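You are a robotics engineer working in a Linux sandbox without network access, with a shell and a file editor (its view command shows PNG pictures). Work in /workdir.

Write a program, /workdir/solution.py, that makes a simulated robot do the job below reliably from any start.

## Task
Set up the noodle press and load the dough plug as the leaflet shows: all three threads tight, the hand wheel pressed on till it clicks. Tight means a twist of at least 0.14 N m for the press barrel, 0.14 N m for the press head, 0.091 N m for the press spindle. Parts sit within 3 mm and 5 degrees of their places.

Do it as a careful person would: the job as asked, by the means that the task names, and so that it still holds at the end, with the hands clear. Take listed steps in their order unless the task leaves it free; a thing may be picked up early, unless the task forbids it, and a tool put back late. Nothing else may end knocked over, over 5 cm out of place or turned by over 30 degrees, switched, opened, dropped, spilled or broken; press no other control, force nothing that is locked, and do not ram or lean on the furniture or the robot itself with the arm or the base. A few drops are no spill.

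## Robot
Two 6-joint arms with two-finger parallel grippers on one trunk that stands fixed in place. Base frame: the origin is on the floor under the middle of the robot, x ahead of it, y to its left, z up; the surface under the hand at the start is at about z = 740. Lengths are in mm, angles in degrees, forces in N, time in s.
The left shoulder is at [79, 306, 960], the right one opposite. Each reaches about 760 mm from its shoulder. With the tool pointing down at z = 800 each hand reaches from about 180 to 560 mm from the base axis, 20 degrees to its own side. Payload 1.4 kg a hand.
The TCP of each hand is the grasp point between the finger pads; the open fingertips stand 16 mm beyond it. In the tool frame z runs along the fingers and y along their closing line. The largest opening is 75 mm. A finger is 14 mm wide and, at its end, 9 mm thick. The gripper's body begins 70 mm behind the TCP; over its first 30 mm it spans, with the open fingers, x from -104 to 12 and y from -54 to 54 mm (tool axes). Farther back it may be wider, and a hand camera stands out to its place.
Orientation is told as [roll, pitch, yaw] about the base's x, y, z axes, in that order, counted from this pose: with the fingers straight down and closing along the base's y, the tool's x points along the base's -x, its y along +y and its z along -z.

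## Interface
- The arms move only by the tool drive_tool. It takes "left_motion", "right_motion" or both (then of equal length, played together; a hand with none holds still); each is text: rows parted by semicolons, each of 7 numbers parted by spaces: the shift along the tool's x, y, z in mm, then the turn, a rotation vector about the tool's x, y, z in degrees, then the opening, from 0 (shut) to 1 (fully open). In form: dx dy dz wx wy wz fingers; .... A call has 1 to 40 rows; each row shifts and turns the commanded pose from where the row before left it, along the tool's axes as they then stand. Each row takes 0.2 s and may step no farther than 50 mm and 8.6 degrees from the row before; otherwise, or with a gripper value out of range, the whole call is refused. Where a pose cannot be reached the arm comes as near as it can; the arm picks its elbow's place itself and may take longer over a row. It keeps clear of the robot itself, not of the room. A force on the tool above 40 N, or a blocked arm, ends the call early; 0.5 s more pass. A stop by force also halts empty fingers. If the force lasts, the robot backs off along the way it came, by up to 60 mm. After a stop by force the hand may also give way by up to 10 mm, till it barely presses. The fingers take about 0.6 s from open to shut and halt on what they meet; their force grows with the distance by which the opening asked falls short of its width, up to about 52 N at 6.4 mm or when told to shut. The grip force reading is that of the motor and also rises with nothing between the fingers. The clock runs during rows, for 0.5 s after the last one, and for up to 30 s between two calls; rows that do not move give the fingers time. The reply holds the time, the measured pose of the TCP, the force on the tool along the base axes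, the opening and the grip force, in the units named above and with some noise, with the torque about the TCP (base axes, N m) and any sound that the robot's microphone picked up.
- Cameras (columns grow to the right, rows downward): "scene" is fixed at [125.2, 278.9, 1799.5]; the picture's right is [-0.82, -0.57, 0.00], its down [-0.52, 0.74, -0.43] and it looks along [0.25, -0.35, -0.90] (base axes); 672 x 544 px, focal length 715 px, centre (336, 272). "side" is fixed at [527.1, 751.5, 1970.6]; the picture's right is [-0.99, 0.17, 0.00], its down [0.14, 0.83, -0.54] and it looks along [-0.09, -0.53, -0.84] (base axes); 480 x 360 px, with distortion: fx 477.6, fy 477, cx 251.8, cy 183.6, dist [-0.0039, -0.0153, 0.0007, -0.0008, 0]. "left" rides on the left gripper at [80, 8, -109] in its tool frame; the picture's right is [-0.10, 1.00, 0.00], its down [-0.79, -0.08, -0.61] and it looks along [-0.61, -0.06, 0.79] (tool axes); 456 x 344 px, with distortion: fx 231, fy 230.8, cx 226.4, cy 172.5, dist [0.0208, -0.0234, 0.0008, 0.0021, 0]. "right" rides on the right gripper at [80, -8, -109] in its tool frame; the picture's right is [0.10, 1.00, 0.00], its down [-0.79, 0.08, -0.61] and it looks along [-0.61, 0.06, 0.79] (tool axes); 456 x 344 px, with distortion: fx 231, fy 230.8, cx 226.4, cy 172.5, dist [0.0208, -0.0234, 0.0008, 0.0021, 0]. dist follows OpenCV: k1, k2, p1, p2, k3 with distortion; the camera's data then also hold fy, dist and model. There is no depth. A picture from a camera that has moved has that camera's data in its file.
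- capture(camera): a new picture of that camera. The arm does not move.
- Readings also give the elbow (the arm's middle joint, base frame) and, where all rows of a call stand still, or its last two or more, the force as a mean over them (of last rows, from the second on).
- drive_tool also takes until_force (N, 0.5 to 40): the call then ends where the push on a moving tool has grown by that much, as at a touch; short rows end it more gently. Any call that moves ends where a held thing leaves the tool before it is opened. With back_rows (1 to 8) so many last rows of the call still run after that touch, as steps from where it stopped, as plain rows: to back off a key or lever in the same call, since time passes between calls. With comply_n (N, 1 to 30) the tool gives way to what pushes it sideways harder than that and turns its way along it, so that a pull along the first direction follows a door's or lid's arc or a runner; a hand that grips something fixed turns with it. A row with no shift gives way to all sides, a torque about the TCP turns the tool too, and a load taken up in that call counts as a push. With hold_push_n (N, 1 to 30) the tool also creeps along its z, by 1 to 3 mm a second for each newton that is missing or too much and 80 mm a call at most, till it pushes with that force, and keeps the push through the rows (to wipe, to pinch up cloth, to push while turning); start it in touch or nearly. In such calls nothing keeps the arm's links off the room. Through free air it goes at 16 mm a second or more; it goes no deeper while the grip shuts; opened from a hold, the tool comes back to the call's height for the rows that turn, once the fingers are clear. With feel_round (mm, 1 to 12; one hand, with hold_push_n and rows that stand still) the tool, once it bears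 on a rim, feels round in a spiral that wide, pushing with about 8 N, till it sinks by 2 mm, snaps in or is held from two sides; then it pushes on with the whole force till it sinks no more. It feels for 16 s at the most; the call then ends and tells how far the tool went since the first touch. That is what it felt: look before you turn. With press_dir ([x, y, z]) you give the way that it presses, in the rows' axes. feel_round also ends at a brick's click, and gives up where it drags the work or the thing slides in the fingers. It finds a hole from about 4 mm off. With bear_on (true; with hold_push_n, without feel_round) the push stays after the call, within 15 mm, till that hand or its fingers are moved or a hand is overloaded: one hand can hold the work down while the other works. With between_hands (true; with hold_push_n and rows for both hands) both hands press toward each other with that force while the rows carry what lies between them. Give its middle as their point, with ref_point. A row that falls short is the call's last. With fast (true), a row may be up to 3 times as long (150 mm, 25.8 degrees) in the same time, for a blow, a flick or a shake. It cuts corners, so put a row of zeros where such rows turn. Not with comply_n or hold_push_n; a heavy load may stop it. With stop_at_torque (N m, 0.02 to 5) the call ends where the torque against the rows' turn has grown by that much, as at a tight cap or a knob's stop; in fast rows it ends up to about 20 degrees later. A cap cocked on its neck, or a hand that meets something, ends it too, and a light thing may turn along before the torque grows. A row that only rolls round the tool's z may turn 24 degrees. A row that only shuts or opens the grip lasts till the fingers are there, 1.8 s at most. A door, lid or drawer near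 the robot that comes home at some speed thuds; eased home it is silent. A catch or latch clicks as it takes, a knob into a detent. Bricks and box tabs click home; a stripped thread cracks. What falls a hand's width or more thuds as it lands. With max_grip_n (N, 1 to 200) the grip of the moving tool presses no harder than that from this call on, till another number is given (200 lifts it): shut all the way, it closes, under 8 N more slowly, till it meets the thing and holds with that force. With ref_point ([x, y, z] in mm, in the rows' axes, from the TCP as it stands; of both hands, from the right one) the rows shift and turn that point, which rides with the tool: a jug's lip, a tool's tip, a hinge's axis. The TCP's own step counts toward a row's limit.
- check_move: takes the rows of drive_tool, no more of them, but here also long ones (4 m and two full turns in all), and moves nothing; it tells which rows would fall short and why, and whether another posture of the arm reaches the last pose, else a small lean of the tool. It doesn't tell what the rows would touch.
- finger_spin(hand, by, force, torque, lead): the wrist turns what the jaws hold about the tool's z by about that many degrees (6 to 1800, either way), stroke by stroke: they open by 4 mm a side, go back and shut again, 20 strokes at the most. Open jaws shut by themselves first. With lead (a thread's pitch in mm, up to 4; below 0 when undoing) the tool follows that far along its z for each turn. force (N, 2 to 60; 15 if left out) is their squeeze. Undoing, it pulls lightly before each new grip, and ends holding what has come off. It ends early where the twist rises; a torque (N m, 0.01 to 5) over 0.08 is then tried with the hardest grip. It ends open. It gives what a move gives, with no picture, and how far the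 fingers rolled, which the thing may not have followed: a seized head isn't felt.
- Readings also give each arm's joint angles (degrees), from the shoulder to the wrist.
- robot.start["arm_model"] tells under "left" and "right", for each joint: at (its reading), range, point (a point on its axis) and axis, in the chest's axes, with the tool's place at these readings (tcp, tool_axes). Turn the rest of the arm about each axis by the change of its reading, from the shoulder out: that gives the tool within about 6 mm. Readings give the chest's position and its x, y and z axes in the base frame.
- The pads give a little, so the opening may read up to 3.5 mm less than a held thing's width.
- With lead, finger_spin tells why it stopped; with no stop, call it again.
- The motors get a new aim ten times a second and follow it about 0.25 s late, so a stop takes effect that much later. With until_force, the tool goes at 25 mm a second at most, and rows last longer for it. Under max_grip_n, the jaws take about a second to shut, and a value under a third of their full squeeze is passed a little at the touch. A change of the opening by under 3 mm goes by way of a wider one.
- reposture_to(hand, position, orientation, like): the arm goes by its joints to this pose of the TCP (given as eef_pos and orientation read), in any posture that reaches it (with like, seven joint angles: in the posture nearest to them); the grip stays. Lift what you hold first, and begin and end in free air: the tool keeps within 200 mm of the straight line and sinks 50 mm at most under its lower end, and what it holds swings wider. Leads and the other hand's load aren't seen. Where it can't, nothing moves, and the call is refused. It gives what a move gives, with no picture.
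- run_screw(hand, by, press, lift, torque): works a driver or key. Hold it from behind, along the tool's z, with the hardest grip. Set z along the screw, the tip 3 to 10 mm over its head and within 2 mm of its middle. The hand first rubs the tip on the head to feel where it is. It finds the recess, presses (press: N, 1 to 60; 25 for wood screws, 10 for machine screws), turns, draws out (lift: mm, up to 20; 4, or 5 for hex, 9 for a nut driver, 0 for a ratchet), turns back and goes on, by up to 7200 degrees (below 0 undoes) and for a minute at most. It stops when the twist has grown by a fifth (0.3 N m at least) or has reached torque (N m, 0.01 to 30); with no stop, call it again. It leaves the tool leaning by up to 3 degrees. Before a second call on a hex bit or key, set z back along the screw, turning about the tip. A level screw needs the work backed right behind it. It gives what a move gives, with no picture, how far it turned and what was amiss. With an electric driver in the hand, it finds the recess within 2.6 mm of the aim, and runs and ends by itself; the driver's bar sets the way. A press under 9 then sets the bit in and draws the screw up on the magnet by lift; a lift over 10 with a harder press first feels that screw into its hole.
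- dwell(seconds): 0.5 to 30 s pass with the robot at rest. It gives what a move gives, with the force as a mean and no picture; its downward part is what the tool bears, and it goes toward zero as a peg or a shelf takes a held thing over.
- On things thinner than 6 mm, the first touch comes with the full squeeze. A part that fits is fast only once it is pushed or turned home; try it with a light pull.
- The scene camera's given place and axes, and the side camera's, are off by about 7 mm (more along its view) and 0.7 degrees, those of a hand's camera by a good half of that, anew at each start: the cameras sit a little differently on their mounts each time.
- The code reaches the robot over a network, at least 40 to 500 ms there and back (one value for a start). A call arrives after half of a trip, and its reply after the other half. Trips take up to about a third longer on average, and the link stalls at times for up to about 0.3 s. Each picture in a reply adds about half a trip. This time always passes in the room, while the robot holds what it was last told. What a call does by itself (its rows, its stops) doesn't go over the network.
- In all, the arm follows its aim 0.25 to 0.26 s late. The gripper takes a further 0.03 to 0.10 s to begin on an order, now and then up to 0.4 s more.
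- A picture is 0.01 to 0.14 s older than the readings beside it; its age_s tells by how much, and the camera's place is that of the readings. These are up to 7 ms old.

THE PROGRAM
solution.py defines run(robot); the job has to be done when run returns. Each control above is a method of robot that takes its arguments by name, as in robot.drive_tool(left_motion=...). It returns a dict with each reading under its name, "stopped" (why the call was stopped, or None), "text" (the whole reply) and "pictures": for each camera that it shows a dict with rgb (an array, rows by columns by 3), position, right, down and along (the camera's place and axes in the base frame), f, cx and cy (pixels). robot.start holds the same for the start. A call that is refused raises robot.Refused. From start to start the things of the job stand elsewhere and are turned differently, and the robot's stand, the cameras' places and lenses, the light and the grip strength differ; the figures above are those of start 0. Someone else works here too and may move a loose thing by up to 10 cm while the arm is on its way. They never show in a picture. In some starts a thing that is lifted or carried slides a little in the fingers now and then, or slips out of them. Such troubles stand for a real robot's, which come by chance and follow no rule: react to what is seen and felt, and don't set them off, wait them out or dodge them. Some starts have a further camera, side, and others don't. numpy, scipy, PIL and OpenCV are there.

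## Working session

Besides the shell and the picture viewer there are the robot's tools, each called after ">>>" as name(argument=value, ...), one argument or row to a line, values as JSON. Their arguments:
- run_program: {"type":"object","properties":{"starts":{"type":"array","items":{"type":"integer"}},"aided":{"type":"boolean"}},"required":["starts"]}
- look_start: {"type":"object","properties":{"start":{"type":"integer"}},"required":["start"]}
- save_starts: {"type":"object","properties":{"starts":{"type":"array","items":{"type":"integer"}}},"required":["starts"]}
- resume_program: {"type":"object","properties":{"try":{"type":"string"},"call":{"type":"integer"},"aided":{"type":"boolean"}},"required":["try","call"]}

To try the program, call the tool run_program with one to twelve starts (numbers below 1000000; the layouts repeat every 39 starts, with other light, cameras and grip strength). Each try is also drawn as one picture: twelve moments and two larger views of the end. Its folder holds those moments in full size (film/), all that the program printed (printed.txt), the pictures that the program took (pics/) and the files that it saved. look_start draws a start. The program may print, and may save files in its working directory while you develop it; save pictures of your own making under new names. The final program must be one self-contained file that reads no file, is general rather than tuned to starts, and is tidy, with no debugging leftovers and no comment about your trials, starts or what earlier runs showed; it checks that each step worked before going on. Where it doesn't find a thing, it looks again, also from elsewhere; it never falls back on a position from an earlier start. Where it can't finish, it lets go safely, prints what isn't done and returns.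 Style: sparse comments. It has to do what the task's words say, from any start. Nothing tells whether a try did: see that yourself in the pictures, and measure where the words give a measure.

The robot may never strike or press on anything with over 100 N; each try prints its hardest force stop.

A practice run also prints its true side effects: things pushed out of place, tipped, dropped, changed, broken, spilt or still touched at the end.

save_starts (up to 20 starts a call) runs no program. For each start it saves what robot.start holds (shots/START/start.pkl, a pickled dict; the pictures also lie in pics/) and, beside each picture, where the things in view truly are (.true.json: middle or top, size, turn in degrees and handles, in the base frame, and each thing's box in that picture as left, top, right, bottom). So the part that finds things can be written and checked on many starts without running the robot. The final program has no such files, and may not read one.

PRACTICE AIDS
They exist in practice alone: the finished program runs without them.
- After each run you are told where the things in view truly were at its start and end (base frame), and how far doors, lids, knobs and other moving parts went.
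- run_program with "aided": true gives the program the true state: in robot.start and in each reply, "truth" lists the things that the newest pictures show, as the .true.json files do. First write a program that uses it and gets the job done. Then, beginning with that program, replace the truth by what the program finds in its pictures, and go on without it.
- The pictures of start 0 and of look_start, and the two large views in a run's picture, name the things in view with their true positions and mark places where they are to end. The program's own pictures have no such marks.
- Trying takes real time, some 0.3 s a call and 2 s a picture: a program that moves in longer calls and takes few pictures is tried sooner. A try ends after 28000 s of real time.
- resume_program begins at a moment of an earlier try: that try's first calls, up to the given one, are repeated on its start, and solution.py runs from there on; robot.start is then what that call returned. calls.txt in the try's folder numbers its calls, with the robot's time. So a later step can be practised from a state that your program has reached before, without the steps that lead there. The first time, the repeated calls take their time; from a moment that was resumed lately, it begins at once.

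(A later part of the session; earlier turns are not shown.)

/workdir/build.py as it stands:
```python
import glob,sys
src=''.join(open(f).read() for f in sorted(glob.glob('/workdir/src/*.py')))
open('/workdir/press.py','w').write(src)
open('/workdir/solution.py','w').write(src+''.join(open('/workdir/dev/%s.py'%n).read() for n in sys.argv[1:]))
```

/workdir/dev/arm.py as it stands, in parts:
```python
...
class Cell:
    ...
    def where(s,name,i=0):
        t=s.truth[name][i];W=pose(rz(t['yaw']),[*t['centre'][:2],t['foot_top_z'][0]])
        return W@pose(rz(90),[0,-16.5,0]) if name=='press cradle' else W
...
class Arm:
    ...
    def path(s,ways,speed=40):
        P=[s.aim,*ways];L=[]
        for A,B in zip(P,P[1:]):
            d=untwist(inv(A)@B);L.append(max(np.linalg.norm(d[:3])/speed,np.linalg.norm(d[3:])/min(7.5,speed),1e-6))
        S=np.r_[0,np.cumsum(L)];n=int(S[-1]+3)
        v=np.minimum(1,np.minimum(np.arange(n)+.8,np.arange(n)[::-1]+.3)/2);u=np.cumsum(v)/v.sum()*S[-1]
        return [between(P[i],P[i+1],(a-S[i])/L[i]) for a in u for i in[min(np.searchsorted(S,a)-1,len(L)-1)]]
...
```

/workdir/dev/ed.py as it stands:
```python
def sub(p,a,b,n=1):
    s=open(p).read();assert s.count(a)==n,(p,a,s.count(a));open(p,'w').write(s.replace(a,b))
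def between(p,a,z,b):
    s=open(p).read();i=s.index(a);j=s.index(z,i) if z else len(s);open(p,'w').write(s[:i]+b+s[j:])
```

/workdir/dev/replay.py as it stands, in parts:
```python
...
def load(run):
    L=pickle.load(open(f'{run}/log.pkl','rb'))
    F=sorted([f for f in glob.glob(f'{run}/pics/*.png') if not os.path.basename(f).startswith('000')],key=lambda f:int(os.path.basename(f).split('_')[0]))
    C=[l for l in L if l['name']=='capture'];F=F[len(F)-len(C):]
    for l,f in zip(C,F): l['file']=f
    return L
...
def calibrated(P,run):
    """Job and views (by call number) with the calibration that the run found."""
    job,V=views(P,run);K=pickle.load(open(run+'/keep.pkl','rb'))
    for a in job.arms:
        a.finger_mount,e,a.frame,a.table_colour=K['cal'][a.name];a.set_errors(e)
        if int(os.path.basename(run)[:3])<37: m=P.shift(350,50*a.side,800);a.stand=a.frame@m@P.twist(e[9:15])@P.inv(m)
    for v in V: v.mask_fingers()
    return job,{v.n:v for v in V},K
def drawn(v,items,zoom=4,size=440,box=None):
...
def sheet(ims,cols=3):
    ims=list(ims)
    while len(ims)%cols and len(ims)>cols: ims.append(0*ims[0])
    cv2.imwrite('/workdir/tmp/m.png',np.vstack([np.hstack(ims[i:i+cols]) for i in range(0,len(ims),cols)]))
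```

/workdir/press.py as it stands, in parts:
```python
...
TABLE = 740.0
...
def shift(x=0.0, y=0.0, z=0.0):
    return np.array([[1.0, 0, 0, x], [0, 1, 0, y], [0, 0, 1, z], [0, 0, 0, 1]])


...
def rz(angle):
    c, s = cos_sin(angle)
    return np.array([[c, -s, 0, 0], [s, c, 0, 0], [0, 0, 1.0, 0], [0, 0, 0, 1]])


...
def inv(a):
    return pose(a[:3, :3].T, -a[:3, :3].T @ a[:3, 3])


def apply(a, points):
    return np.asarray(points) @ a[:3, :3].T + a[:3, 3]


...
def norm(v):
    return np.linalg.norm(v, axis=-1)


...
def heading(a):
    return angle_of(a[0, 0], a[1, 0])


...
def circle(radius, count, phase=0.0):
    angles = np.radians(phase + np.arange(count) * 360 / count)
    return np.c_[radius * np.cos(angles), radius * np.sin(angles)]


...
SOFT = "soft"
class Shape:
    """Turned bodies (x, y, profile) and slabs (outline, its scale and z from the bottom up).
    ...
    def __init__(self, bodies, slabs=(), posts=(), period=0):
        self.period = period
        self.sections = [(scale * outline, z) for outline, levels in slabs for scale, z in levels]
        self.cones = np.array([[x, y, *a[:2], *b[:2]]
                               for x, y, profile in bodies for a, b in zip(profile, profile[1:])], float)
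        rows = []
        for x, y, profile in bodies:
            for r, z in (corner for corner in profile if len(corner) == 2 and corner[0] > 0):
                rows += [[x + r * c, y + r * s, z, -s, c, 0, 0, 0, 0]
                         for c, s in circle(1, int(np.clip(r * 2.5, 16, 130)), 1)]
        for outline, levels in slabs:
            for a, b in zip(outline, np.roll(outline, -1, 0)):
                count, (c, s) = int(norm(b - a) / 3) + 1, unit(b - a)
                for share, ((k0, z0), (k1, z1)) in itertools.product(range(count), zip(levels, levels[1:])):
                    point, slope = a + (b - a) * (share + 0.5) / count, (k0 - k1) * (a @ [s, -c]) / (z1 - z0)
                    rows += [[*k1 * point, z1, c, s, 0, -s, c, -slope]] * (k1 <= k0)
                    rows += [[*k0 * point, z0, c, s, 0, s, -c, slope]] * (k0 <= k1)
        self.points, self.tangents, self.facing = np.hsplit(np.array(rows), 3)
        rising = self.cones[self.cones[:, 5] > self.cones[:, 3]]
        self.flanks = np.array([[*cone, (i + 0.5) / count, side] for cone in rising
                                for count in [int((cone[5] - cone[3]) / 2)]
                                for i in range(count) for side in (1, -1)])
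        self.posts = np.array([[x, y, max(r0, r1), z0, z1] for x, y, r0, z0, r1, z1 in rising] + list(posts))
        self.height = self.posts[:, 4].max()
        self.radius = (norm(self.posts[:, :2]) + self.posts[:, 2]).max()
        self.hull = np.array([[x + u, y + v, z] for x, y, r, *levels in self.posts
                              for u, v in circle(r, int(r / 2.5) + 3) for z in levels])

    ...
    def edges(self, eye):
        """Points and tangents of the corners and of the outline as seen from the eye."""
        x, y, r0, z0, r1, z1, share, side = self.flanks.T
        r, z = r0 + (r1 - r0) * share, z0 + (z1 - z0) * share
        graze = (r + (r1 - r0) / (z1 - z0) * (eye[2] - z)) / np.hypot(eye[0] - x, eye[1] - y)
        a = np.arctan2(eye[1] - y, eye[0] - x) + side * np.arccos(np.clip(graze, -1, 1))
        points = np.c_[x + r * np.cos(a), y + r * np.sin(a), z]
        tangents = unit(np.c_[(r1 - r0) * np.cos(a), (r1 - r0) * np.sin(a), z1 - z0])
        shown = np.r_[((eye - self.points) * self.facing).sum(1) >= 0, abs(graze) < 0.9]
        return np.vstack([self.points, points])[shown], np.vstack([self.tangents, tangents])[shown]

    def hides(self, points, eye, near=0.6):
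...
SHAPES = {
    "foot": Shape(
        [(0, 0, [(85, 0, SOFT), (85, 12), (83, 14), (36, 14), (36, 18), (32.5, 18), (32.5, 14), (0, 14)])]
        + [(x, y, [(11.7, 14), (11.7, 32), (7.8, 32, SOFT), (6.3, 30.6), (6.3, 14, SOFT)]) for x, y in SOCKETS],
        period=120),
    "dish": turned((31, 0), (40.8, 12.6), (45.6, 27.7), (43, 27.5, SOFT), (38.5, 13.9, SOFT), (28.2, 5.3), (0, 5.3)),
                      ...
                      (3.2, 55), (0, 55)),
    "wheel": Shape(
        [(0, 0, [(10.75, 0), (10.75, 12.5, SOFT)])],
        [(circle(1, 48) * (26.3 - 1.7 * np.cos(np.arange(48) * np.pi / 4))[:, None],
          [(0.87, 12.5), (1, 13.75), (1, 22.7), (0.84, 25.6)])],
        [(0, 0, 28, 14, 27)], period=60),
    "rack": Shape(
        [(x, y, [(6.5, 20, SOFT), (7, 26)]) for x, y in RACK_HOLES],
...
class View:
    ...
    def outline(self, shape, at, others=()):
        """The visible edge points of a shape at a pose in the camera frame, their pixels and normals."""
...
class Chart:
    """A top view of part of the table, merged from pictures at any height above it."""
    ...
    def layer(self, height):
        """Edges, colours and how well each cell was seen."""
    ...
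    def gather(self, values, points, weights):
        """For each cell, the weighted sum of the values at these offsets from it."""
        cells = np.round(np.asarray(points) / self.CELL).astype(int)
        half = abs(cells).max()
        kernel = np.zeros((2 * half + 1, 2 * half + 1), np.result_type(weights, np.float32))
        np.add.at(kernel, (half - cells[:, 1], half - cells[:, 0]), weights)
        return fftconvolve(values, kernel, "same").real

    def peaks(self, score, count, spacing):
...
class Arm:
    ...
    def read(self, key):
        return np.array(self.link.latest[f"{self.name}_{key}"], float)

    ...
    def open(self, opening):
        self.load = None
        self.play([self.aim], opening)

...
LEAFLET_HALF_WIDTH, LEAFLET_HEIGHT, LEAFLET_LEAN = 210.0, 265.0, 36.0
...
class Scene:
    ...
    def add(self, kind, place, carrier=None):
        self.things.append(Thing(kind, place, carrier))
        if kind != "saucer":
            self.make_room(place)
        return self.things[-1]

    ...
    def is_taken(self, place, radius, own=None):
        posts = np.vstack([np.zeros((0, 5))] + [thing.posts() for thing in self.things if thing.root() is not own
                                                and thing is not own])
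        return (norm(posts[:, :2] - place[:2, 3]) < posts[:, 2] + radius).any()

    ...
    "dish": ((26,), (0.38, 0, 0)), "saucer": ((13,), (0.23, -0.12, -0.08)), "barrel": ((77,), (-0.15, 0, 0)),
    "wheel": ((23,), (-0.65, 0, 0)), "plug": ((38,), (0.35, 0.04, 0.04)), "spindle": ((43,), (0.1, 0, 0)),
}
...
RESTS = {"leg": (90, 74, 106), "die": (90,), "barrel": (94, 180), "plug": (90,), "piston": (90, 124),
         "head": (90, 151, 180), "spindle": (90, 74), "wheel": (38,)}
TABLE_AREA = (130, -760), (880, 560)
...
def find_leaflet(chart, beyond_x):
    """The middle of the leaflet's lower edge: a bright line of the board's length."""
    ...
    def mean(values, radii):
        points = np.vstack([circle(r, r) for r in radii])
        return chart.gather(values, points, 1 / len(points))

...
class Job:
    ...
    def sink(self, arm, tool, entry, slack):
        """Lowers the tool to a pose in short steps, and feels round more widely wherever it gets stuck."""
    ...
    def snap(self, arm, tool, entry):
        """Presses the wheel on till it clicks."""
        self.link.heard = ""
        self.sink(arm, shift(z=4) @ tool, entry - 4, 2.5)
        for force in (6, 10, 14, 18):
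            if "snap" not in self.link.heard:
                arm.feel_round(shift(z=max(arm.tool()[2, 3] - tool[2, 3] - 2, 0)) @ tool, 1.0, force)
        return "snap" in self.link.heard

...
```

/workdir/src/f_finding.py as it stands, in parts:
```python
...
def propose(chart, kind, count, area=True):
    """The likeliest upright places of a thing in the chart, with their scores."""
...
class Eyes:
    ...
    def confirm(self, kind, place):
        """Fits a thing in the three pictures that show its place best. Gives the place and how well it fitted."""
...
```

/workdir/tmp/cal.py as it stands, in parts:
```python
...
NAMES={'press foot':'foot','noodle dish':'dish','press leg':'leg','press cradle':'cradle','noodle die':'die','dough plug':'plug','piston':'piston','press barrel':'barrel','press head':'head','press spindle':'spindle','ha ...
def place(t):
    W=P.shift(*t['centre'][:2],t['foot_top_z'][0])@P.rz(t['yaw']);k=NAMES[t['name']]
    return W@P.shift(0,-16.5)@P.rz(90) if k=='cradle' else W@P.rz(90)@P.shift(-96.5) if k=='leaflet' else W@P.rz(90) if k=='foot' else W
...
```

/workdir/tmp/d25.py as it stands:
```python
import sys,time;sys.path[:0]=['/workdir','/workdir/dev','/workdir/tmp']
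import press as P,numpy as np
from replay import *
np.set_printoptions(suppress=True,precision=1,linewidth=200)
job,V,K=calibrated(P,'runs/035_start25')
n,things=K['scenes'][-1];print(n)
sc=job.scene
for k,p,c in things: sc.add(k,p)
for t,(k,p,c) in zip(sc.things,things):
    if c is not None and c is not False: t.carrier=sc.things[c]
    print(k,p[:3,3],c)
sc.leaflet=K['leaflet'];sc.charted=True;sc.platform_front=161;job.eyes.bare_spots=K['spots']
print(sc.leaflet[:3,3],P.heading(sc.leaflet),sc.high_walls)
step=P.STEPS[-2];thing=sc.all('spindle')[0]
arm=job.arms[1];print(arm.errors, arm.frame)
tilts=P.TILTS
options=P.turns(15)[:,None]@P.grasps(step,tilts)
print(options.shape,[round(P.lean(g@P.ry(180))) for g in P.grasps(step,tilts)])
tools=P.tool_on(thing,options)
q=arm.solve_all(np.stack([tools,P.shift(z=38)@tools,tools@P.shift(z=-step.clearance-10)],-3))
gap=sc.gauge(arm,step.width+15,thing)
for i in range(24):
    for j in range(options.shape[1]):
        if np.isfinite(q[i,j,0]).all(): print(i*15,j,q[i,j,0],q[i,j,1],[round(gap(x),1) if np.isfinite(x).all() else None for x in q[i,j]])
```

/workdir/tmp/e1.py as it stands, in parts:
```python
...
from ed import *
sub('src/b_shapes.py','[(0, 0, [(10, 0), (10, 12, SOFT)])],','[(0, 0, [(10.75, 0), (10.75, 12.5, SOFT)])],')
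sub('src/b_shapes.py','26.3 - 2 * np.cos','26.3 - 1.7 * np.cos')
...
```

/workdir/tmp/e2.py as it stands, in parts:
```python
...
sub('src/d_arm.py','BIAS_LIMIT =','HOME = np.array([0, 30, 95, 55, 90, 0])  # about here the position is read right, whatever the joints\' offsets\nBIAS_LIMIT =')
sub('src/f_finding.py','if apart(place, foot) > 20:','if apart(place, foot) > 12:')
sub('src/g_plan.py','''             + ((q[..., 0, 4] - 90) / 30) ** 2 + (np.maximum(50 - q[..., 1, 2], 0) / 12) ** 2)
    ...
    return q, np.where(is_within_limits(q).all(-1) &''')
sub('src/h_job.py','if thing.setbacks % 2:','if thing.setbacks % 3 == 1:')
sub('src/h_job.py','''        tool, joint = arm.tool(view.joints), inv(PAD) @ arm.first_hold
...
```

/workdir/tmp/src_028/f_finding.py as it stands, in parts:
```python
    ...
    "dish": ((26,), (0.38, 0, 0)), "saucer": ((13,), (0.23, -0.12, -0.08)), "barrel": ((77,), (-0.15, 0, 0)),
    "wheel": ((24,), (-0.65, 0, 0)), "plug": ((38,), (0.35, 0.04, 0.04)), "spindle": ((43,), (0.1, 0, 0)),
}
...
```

View /workdir/tmp/m.png

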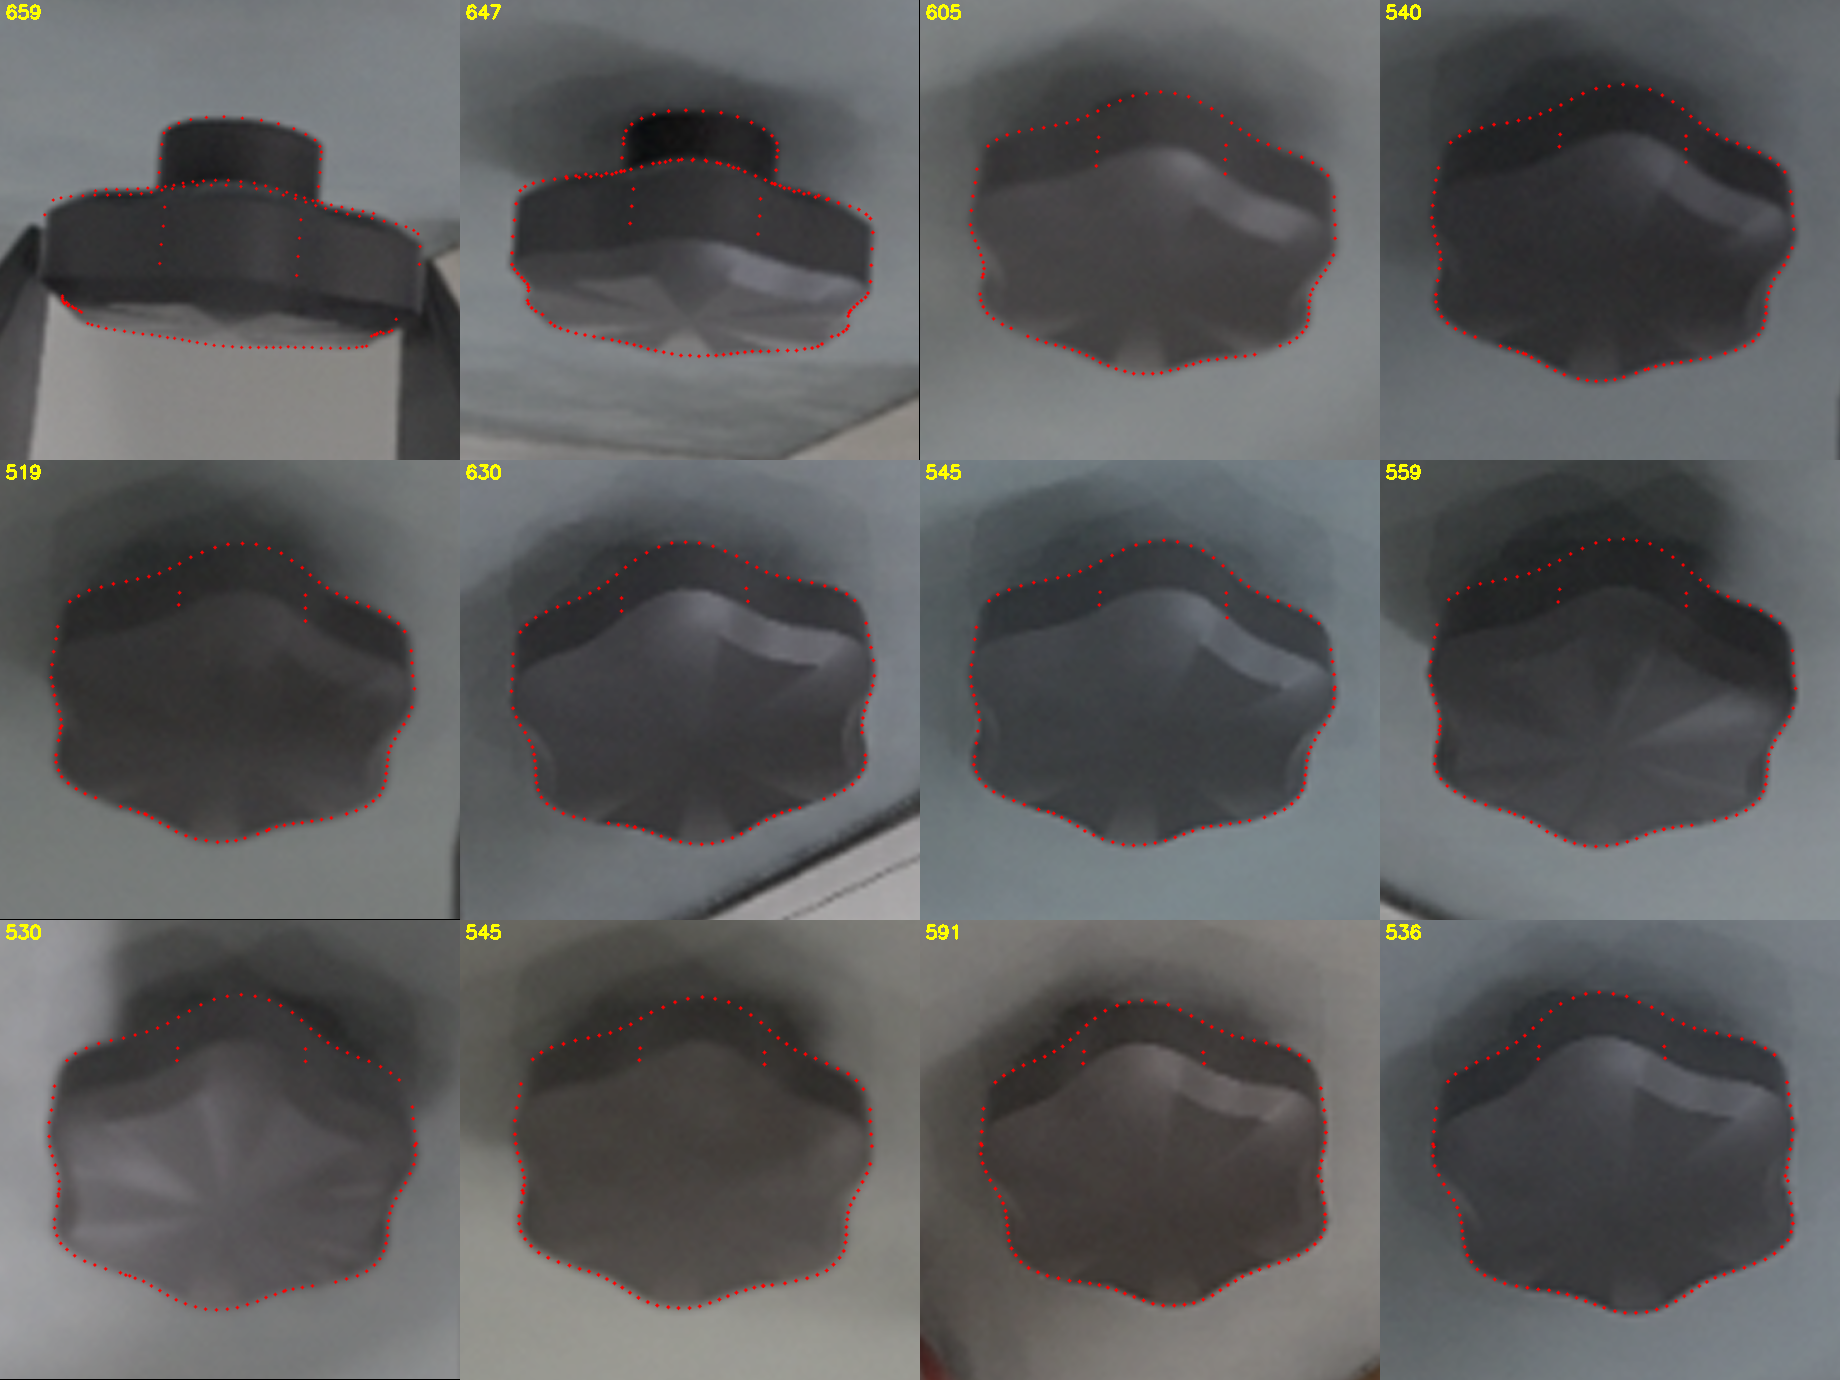

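```bash
cd /workdir && cat > tmp/e3.py <<'EOF'
import sys; sys.path.insert(0,'dev')
from ed import *
p='src/b_shapes.py'
between(p,'    "wheel": Shape(','    "rack"','''    "wheel": Shape(
        [(0, 0, [(11.6, 0), (11.6, 12.6, SOFT)])],
        [(circle(1, 48) * (25.9 - 1.9 * np.cos(np.arange(48) * np.pi / 4))[:, None],
          [(0.87, 12.6), (1, 14.3), (1, 23.8), (0.86, 26.5)])],
        [(0, 0, 28, 14, 27)], period=60),
''')
sub(p,'''        self.cones = np.array''','''        self.walls = [(outline, np.arange(z0 + 1, z1, 2)) for outline, levels in slabs
                      for (k0, z0), (k1, z1) in zip(levels, levels[1:]) if k0 == k1]
        self.cones = np.array''')
sub(p,'''        shown = np.r_[((eye - self.points) * self.facing).sum(1) >= 0, abs(graze) < 0.9]
        return np.vstack([self.points, points])[shown], np.vstack([self.tangents, tangents])[shown]
''','''        ribs = [[*outline[end], z] for outline, heights in self.walls
                for end in np.angle((eye[:2] - outline) @ [1, 1j] / complex(*eye[:2])).argsort()[[0, -1]]
                for z in heights]
        shown = np.r_[((eye - self.points) * self.facing).sum(1) >= 0, abs(graze) < 0.9, np.ones(len(ribs), bool)]
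        return (np.vstack([self.points, points, *ribs])[shown],
                np.vstack([self.tangents, tangents, np.tile([0, 0, 1], (len(ribs), 1))])[shown])
''')
sub('src/f_finding.py','"wheel": (38,)','"wheel": (90, 38, 180)')
sub('src/f_finding.py','"wheel": ((23,)','"wheel": ((24,)')
sub('src/h_job.py','''        self.sink(arm, shift(z=4) @ tool, entry - 4, 2.5)
''','''        if not self.sink(arm, shift(z=4) @ tool, entry - 4, 2.5):
            return False
''')
EOF
python tmp/e3.py; python build.py hook trace wraps; cat > tmp/lf.py <<'EOF'
import sys,glob,pickle,re;sys.path[:0]=['/workdir','/workdir/dev','/workdir/tmp']
import press as P,numpy as np
from cal import NAMES,place
np.set_printoptions(suppress=True,precision=1,linewidth=200)
for run in sorted(sum((glob.glob(f'runs/{r}_start*') for r in sys.argv[1:]),[])):
    K=pickle.load(open(run+'/keep.pkl','rb'));L=pickle.load(open(run+'/log.pkl','rb'))
    T={NAMES.get(t['name']):t for l in L[:60][::-1] for t in l['r'].get('truth') or []}
    if 'leaflet' not in T or 'leaflet' not in K: print(run,'none');continue
    e=(K['things'][0][1]-place(T['foot']))[:3,3];W=place(T['leaflet'])
    print(run[5:],(K['leaflet']-W)[:2,3]-e[:2],round(P.heading(K['leaflet'])-P.heading(W)),W[:2,3],T['leaflet']['size'])
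EOF
python tmp/lf.py 035 037; cat tmp/idst.py
```

```text
035_start14 [-2. -1.] -1 [508.5 -40. ] [420.0, 193.0, 265.0]
035_start15 [1.5 2.9] 0 [644.5 -49. ] [420.0, 193.0, 265.0]
035_start18 [ 6. -0.] 0 [691.5   0. ] [420.0, 193.0, 265.0]
035_start20 [3.2 0.1] 0 [600.5 -76.7] [420.0, 193.0, 265.0]
035_start21 [ 5.4 -0.6] 0 [634.9 -94.6] [420.0, 193.0, 265.0]
035_start22 [-2.9 -1.6] 0 [491.5 -50. ] [420.0, 193.0, 265.0]
035_start23 [0.4 3.5] 1 [532.6  21.6] [420.0, 193.0, 265.0]
035_start25 [  3.8 -15.1] 0 [ 633.6 -156.1] [420.0, 193.0, 265.0]
035_start3 [-1.6 -2.1] 0 [519.5 -20. ] [420.0, 193.0, 265.0]
035_start33 [-3.9  0.2] 1 [541.5  50. ] [420.0, 193.0, 265.0]
035_start5 [ 1.9 -1.4] 0 [591.5  40. ] [420.0, 193.0, 265.0]
035_start9 [6.1 6.4] 1 [ 691.5 -100. ] [420.0, 193.0, 265.0]
037_start18 [ 5.8 -2.4] 0 [691.5   0. ] [420.0, 193.0, 265.0]
037_start24 [ 0.1 63.5] 0 [ 639.6 -132.1] [420.0, 193.0, 265.0]
037_start25 [  7.9 -79.2] 0 [ 633.6 -156.1] [420.0, 193.0, 265.0]
037_start26 [0.8 1.1] 0 [523.6 -30.4] [420.0, 193.0, 265.0]
037_start27 [-0.4 -4.9] 0 [540.6 -84.6] [420.0, 193.0, 265.0]
037_start28 [ 3.  -1.2] 1 [583.6 -11.6] [420.0, 193.0, 265.0]
037_start29 [ 3.2 -4.3] 0 [641.5  50. ] [420.0, 193.0, 265.0]
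037_start30 [-1.2 -2.7] 0 [537.6 -13.6] [420.0, 193.0, 265.0]
037_start31 [2.9 0.3] 0 [ 641.5 -147. ] [420.0, 193.0, 265.0]
037_start32 [ 0.6 -0.7] 0 [ 542.5 -143. ] [420.0, 193.0, 265.0]
037_start34 [ 6.2 -2.9] 1 [644.5 -13.3] [420.0, 193.0, 265.0]
037_start37 [0.2 1. ] 0 [641.5  50. ] [420.0, 193.0, 265.0]
import sys,glob,re,pickle;sys.path[:0]=['/workdir','/workdir/dev']
import press as P,numpy as np,replay,cv2
from multiprocessing import Pool
cv2.setNumThreads(1)
def one(run):
    job,V,K=replay.calibrated(P,run);T=open(run+'/trace.txt').read();n=int(re.findall(r'(\d+) +\S+ +calibrate',T)[-1])
    e=job.eyes;e.views=[v for v in V.values() if v.n<=n];job.scene.add(*K['things'][0]);job.scene.leaflet=K['leaflet']
    ch=P.Chart(e.views,*P.TABLE_AREA);things=dict(K['things']);things.setdefault('rack',P.shift(437,167,740)@P.rz(100));out=[]
    for kind in list(P.LOOKS)[1:]:
        if kind not in things: continue
        for pl,s in P.propose(ch,kind,8):
            true=P.apart(pl,things[kind])<8
            if kind=='plug' and 'saucer' in things and P.apart(pl,things['saucer'])<25: pl=P.shift(z=5)@pl
            elif job.scene.is_taken(pl,8): continue
            u,v,_=P.apply(P.inv(job.scene.leaflet),pl[:3,3])
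            if u<0 or abs(v)>210: out.append((run,kind,true,s,e.confirm(kind,pl)[1]))
        job.scene.add(kind,things[kind])
    return out
if __name__=='__main__':
    R=sum(Pool(2).map(one,[r for r in sorted(glob.glob('runs/03[24]_start*')) if r!='runs/034_start15']),[]);pickle.dump(R,open('tmp/idst.pkl','wb'))
    for kind in list(P.LOOKS)[1:]:
        t=sorted([(round(m,2),round(s,2)) for r,k,tr,s,m in R if k==kind and tr],key=lambda x:2*x[0]+x[1]);f=sorted([(round(m,2),round(s,2)) for r,k,tr,s,m in R if k==kind and not tr],key=lambda x:-2*x[0]-x[1])
        print(kind,len(t),'worst true',[(float(a),float(b)) for a,b in t[:5]],'\n      best false',[(float(a),float(b)) for a,b in f[:5]])
```

```bash
cd /workdir && sed -n 150,217p src/c_vision.py; cat > tmp/ch.py <<'EOF'
import sys,glob,re,pickle;sys.path[:0]=['/workdir','/workdir/dev']
import press as P,numpy as np,replay,cv2
def chart(run,last='prepare'):
    job,V,K=replay.calibrated(P,run);T=open(run+'/trace.txt').read();n=int(re.findall(r'(\d+) +\S+ +'+last,T)[-1])
    e=job.eyes;e.views=[v for v in V.values() if v.n<=n];job.scene.add(*K['things'][0]);job.scene.leaflet=K['leaflet']
    return job,P.Chart(e.views,*P.TABLE_AREA),K
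if __name__=='__main__':
  ims=[]
  for a in sys.argv[1:]:
    job,ch,K=chart('runs/'+a.replace('_','_start'))
    _,c,w=ch.layer(0);im=np.clip(np.exp(c/2)*130,0,255).astype(np.uint8)[:,:,::-1].copy()
    for y in (-210,210):
        p=(P.apply(K['leaflet'],[0,y,0])[:2]-ch.grid[0,0])/ch.CELL;cv2.circle(im,tuple(p.astype(int).tolist()),4,(0,0,255),1)
    im=np.rot90(im)[:,::-1];ims.append(cv2.resize(im,None,fx=900/im.shape[1],fy=900/im.shape[1],interpolation=cv2.INTER_AREA))
  replay.sheet(ims,2)
EOF
python tmp/ch.py 037_24 037_25 037_37 035_25
```

```text
        edges = gaussian_filter(edge_map(self.image) * (1 - self.mask), 1.0)
        busy = maximum_filter(abs(edges), 15) > 0.2

        def sample(image, seen):
            u, v = np.moveaxis(np.clip(self.project(seen) + 0.5, 0, self.size - 1).astype(int), -1, 0)
            return image[v, u]

        middles = apply(back, spots + apply(rest, [0, 0, shape.height / 2]))
        spots = spots[sample(busy, middles) & (abs(self.project(middles) - self.size / 2) < self.size / 2).all(1)]
        tiles = np.unique(spots // [48, 48, 1], axis=0, return_inverse=True)[1].ravel()
        for tile in (spots[tiles == index] for index in set(tiles)):
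            for yaw in np.arange(0, 360 if tilt % 180 else shape.period or 1, 10):
                at = back @ shift(*tile.mean(0)) @ rz(yaw) @ rest
                points, _, normals = self.outline(shape, at)
                if len(points) > 20:
                    some = np.linspace(0, len(points) - 1, 60).astype(int)
                    seen = apply(at, points[some]) + ((tile - tile.mean(0)) @ back[:3, :3].T)[:, None]
                    scores = (sample(edges, seen) @ (normals[some] @ [1, -1j]) ** 2).real
                    found.append((scores.max(), shift(*tile[scores.argmax()]) @ rz(yaw) @ rest))
        best = []
        for _, place in sorted(found, key=lambda option: -option[0])[:60]:
            if all(norm(untwist(inv(other) @ place)) > 25 for other in best):
                best.append(place)
        return best[:6]


class Chart:
    """A top view of part of the table, merged from pictures at any height above it."""
    CELL = 2.5

    def __init__(self, views, low, high):
        self.views, self.layers = views, {}
        self.grid = np.stack(np.meshgrid(*[np.arange(a, b, self.CELL) for a, b in zip(low, high)]), -1)

    def layer(self, height):
        """Edges, colours and how well each cell was seen."""
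        if height not in self.layers:
            edges, colours, total = 0, 0, 1e-6
            for view in self.views:
                back = inv(view.pose)
                seen = self.grid @ back[:3, :2].T + apply(back, [0, 0, TABLE + height])
                pixels = np.float32(view.project(seen))
                image = cv2.remap(view.image, pixels, None, cv2.INTER_LINEAR, borderMode=cv2.BORDER_REPLICATE)
                shown = cv2.erode(cv2.remap(1 - view.mask, pixels, None, cv2.INTER_NEAREST), np.ones((3, 3)))
                weight = np.float32(shown * (seen[..., 2] > 20) * (300 / norm(seen)) ** 4)
                edges = edges + weight * edge_map(image)
                colours = colours + weight[..., None] * 2 * np.log(image / view.arm.table_colour)
                total = total + weight
            self.layers[height] = edges / total, colours / total[..., None], total
        return self.layers[height]

    def gather(self, values, points, weights):
        """For each cell, the weighted sum of the values at these offsets from it."""
        cells = np.round(np.asarray(points) / self.CELL).astype(int)
        half = abs(cells).max()
        kernel = np.zeros((2 * half + 1, 2 * half + 1), np.result_type(weights, np.float32))
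        np.add.at(kernel, (half - cells[:, 1], half - cells[:, 0]), weights)
        return fftconvolve(values, kernel, "same").real

    def peaks(self, score, count, spacing):
        found, score = [], score.copy()
        for _ in range(count):
            cell = np.unravel_index(score.argmax(), score.shape)
            found.append(cell)
            score[norm(self.grid - self.grid[cell]) < spacing] = -np.inf
        return found
```

View /workdir/tmp/m.png

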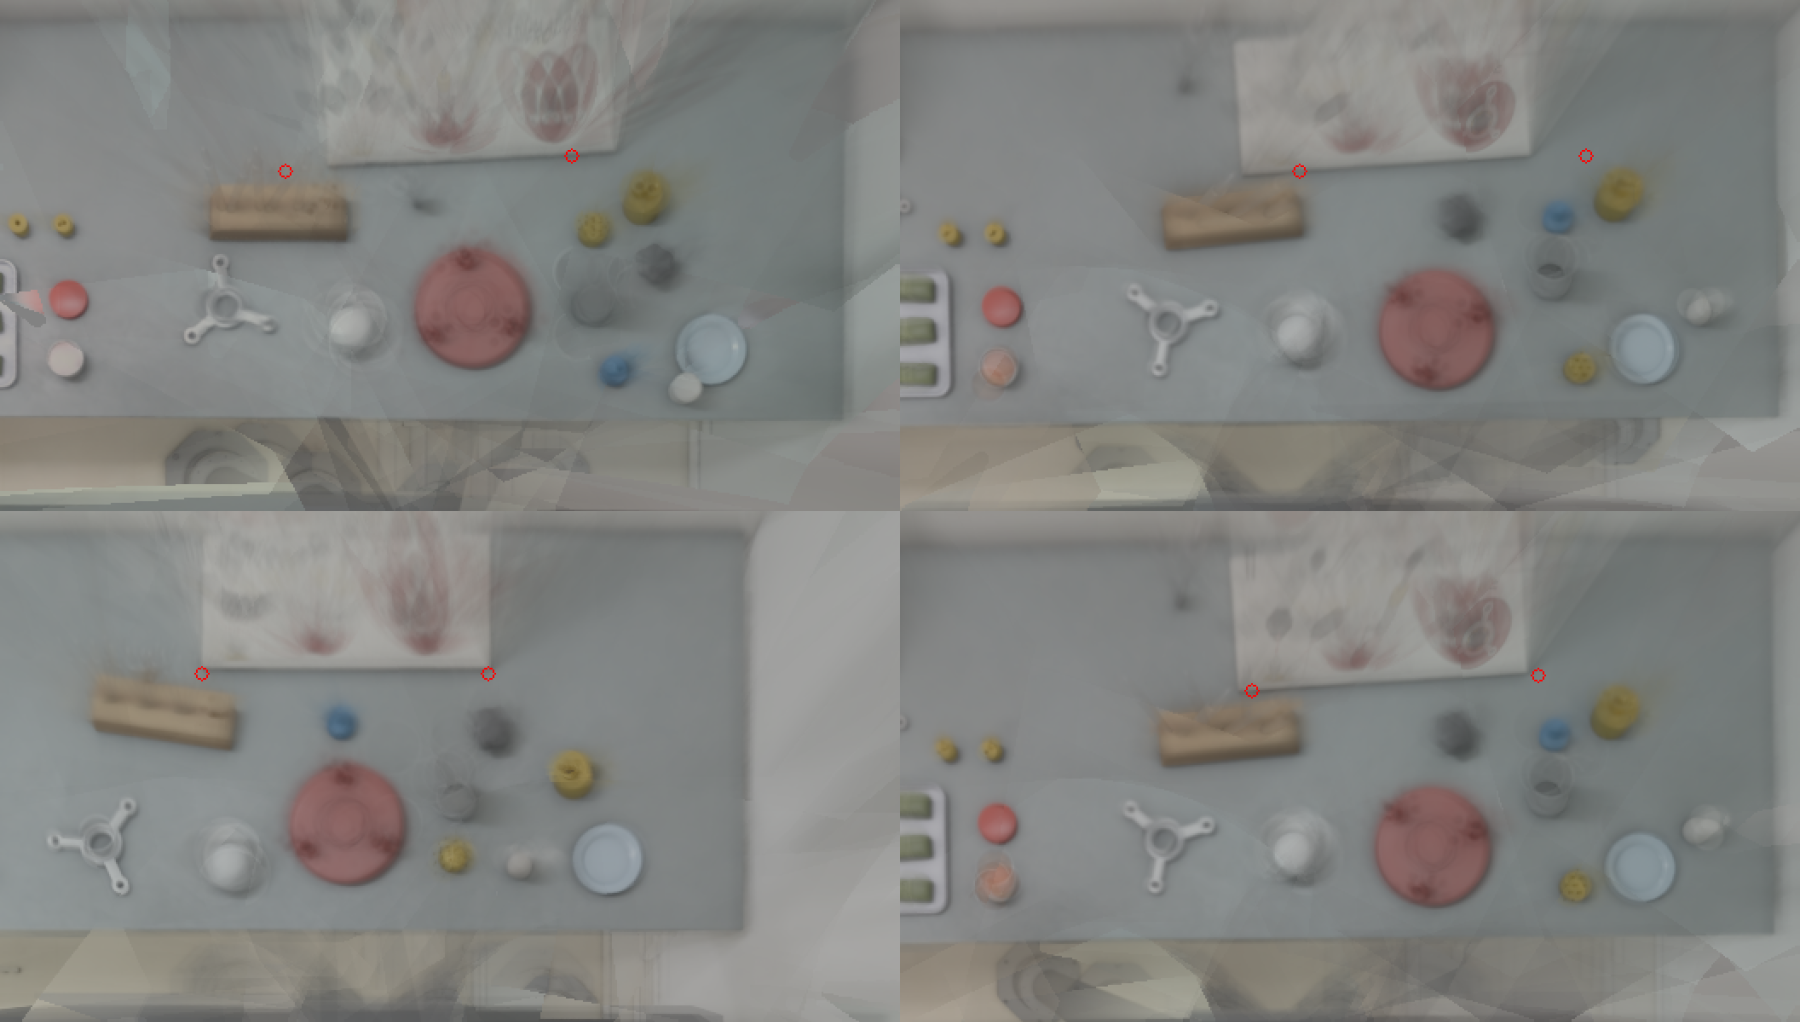

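```bash
cd /workdir && cat > tmp/lf2.py <<'EOF'
from ch import *
np.set_printoptions(suppress=True,precision=2,linewidth=200)
for r in ('037_start24','037_start25'):
    job,ch,K=chart('runs/'+r);L=P.find_leaflet(ch,K['things'][0][1][0,3]+85);print(L[:2,3],K['leaflet'][:2,3])
    b=ch.layer(0)[1].mean(2)
    for d in (-8,0,8,13,20):
        p=((P.apply(L,[[d,y,0] for y in range(-320,321,25)])[:,:2]-ch.grid[0,0])/2.5).round().astype(int);print(d,b[p[:,1],p[:,0]])
EOF
python tmp/lf2.py
```

```text
[639.51 -67.92] [639.51 -67.92]
-8 [-0.13 -0.1  -0.19 -0.25 -0.25 -0.25 -0.2  -0.2  -0.14 -0.16 -0.12 -0.14 -0.12 -0.14 -0.09 -0.05 -0.08 -0.07 -0.09 -0.04 -0.01 -0.05 -0.07 -0.04 -0.02  0.04]
0 [-0.1  -0.12 -0.44 -0.49 -0.51 -0.43 -0.49 -0.43 -0.43 -0.36 -0.4  -0.38 -0.5  -0.39 -0.44 -0.39 -0.45 -0.42 -0.36  0.    0.03  0.04 -0.08 -0.07 -0.    0.05]
8 [-0.09 -0.2   0.04 -0.02  0.03  0.05  0.11  0.09  0.13  0.13  0.03  0.08  0.08  0.1   0.06  0.12 -0.02  0.04  0.02  0.03  0.02  0.05 -0.02  0.03  0.02  0.02]
13 [-0.11 -0.26  0.11  0.04  0.04  0.13  0.13  0.15  0.16  0.17  0.14  0.01  0.14  0.15  0.18  0.2   0.15  0.13  0.13  0.05  0.02  0.07  0.02 -0.02  0.02  0.02]
20 [-0.13 -0.24  0.12  0.07  0.11  0.02  0.2   0.23  0.21  0.24  0.07 -0.03  0.11  0.24  0.25  0.26  0.16  0.1   0.21  0.12  0.05  0.08  0.04 -0.02  0.02  0.02]
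[ 639.51 -235.42] [ 639.51 -235.42]
-8 [-0.23 -0.21 -0.21 -0.17 -0.15 -0.12 -0.11 -0.1  -0.19 -0.23 -0.23 -0.23 -0.21 -0.21 -0.17 -0.14 -0.18 -0.15 -0.18 -0.17 -0.24 -0.21 -0.27 -0.34 -0.4  -0.18]
0 [-0.21 -0.19 -0.19 -0.14 -0.13 -0.11 -0.11 -0.12 -0.37 -0.45 -0.42 -0.49 -0.39 -0.34 -0.35 -0.28 -0.36 -0.26 -0.3  -0.17 -0.28 -0.17 -0.24 -0.28 -0.18 -0.05]
8 [-0.2  -0.18 -0.16 -0.12 -0.12 -0.12 -0.12 -0.21  0.13  0.09  0.08  0.16  0.09  0.18  0.16  0.18  0.13  0.14  0.14  0.17  0.12  0.08  0.02  0.05  0.03 -0.12]
13 [-0.19 -0.18 -0.15 -0.12 -0.13 -0.12 -0.13 -0.3   0.22  0.21  0.22  0.13  0.22  0.24  0.23  0.23  0.2   0.21  0.21  0.22  0.18  0.13 -0.03  0.06  0.03 -0.1 ]
20 [-0.18 -0.17 -0.14 -0.13 -0.13 -0.13 -0.15 -0.25  0.25  0.28  0.27 -0.11  0.3   0.33  0.31  0.28  0.18  0.22  0.13  0.26  0.27  0.24  0.1   0.07  0.13 -0.07]
```

```bash
cd /workdir && cat > tmp/e4.py <<'EOF'
import sys; sys.path.insert(0,'dev')
from ed import *
between('src/f_finding.py','def find_leaflet','def find_platform','''def find_leaflet(chart, beyond_x):
    """The middle of the leaflet's lower edge: a step from dark to bright, of the board's length."""
    bright = chart.layer(0)[1].mean(2)
    step = np.clip(np.roll(bright, -3, 1) - bright - 0.1, 0, 0.25)
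    y = np.arange(-250, 251, 2)
    weights = np.where(abs(y) < LEAFLET_HALF_WIDTH, 1, -2)
    scores = {yaw: chart.gather(step, np.outer(y, rz(yaw)[:2, 1]), weights) * (chart.grid[..., 0] > beyond_x)
              for yaw in range(-12, 13)}
    yaw = max(scores, key=lambda yaw: scores[yaw].max())
    return shift(*chart.grid[chart.peaks(scores[yaw], 1, 0)[0]], TABLE) @ rz(yaw) @ shift(-3)


''')
EOF
python tmp/e4.py; python build.py hook trace wraps; cat > tmp/lf3.py <<'EOF'
from ch import *
from multiprocessing import Pool
sys.path.append('tmp');from cal import NAMES,place
cv2.setNumThreads(1)
np.set_printoptions(suppress=True,precision=1,linewidth=200)
def one(run):
    try: job,ch,K=chart(run,'calibrate')
    except Exception as e: return run+' '+str(e)
    L=pickle.load(open(run+'/log.pkl','rb'));T={NAMES.get(t['name']):t for l in L[:60][::-1] for t in l['r'].get('truth') or []}
    F=P.find_leaflet(ch,K['things'][0][1][0,3]+85)
    e=(K['things'][0][1]-place(T['foot']))[:3,3];W=place(T['leaflet'])
    return '%s %s %d'%(run[5:],(F-W)[:2,3]-e[:2],round(P.heading(F)-P.heading(W)))
print(' | '.join(Pool(2).map(one,sorted(glob.glob('runs/03[2457]_start*')))))
EOF
time python tmp/lf3.py
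```

```text
032_start0 [ 2.2 -1.1] -1 | 032_start1 [ 1.8 -2.4] -1 | 032_start10 [-0.4 -0.2] 0 | 032_start11 [-0.3 -0.4] 0 | 032_start12 [-1.2  4.4] -1 | 032_start13 [ 0.1 -4.4] -1 | 032_start2 [-0.3  3.5] 0 | 032_start4 [0.2 1.9] 1 | 032_start6 [-0.4  2.2] -1 | 032_start7 [-2.7  2.6] 0 | 032_start8 [-0.2 -0.7] 0 | 032_start9 [191.2 446.5] 0 | 034_start1 [ 1.7 -2.2] -1 | 034_start13 [ 0.3 -4.1] -1 | 034_start14 [-1.9 -1. ] -1 | 034_start15 [ 1.3 -0.9] -1 | 034_start16 [-0.1 -0.5] 0 | 034_start17 [-0.5 -0.1] 0 | 034_start18 [ 1.8 -3.9] 0 | 034_start19 [-1.7 -1.3] 0 | 034_start22 [-2.9 -1.4] 0 | 034_start4 [-1.9  1.7] 1 | 034_start8 [ 0.1 -0.6] 0 | 034_start9 [191.  446.4] 1 | 035_start14 [-2.  -1.1] -1 | 035_start15 [1.5 0.4] 0 | 035_start18 [ 3.5 -2.5] 0 | 035_start20 [ 0.7 -2.3] 0 | 035_start21 [ 0.4 -3.6] 0 | 035_start22 [-2.9 -1.6] 0 | 035_start23 [0.4 1.3] 0 | 035_start25 [1.3 0.1] 1 | 035_start3 [-1.6 -2.1] 0 | 035_start33 [-3.9  2.8] 1 | 035_start5 [-0.6 -1.3] -1 | 035_start9 [191.1 449. ] 0 | 037_start18 [0.8 0.1] -1 | 037_start24 [ 0.1 -1.3] 0 | 037_start25 [0.4 1.1] 1 | 037_start26 [-1.7 -1.2] 0 | 037_start27 [-0.4 -2.5] 0 | 037_start28 [ 0.5 -1.3] 1 | 037_start29 [0.7 0.7] 0 | 037_start30 [-1.2 -0.4] -1 | 037_start31 [ 0.4 -4.7] 0 | 037_start32 [-1.9 -3.2] 0 | 037_start34 [ 3.7 -0.3] 0 | 037_start37 [0.2 1. ] 0
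real	1m48.288s
user	2m22.133s
sys	0m20.786s
```

```bash
cd /workdir && sed -i 's/np.roll(bright, -3, 1) - bright - 0.1/np.c_[bright[:, 3:], bright[:, -3:]] - bright - 0.1/' src/f_finding.py && python build.py hook trace wraps && sed -i "s/glob.glob('runs\/03\[2457\]_start\*')/glob.glob('runs\/03[2457]_start'+sys.argv[1])/" tmp/lf3.py && python tmp/lf3.py 9; cat > tmp/sp37.py <<'EOF'
from ch import *
np.set_printoptions(suppress=True,precision=2,linewidth=200)
run='runs/037_start37'
job,ch,K=chart(run)
for k,p in K['things'][1:]: job.scene.add(k,p)
T=P.shift(613,334,740)
print([(p[:2,3],round(s,2),job.scene.is_taken(p,8)) for p,s in P.propose(ch,'spindle',8)])
print(job.scene.is_taken(T,8),job.eyes.confirm('spindle',T))
sh=P.SHAPES['spindle'];views=sorted(job.eyes.views,key=lambda v:-len(v.outline(sh,P.inv(v.pose)@T)[0])/P.norm((v.pose-T)[:3,3])**2)[:8]
replay.sheet([replay.drawn(v,[(sh,P.inv(v.pose)@T)],4,400) for v in views],4)
EOF
python tmp/sp37.py; sed -i 's/035_start25/037_start25/' tmp/d25.py; python tmp/d25.py | tail -n +17 | cut -c1-200
```

```text
032_start9 [1.2 1.5] 0 | 034_start9 [1.  1.4] 0 | 035_start9 [1.1 1.5] 0
[(array([615., 335.]), np.float64(0.28), np.True_), (array([ 355. , -202.5]), np.float64(0.19), np.True_), (array([342.5, 387.5]), np.float64(0.16), np.True_), (array([292.5, 370. ]), np.float64(0.11), np.False_), (array([402.5, 455. ]), np.float64(0.1), np.True_), (array([320. , 377.5]), np.float64(0.1), np.True_), (array([325. , 557.5]), np.float64(0.1), np.False_), (array([ 172.5, -142.5]), np.float64(0.09), np.False_)]
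True (array([[  1.  ,  -0.  ,   0.  , 614.11],
       [  0.  ,   1.  ,   0.  , 337.03],
       [  0.  ,   0.  ,   1.  , 740.  ],
       [  0.  ,   0.  ,   0.  ,   1.  ]]), np.float64(0.6718149994617467))
[ 639.5 -235.4  740. ] 3.0000000000000004 [842.3 545. ]
[-0.   1.3 -0.5 -4.3 -0.5  1.8 -0.2 -0.3 -0.1  0.1  0.1 -1.8 -0.5 -0.7  0.  -0.2 -0.1 -1.1 -0.1  0.   0. ] [[ 1.  -0.   0.  -3.4]
 [ 0.   1.   0.  -0.1]
 [ 0.   0.   1.   0. ]
 [ 0.   0.   0.   1. ]]
(24, 12, 4, 4) [0, 10, 20, 10, 28, 35, 42, 20, 48, 30, 54, 60]
```

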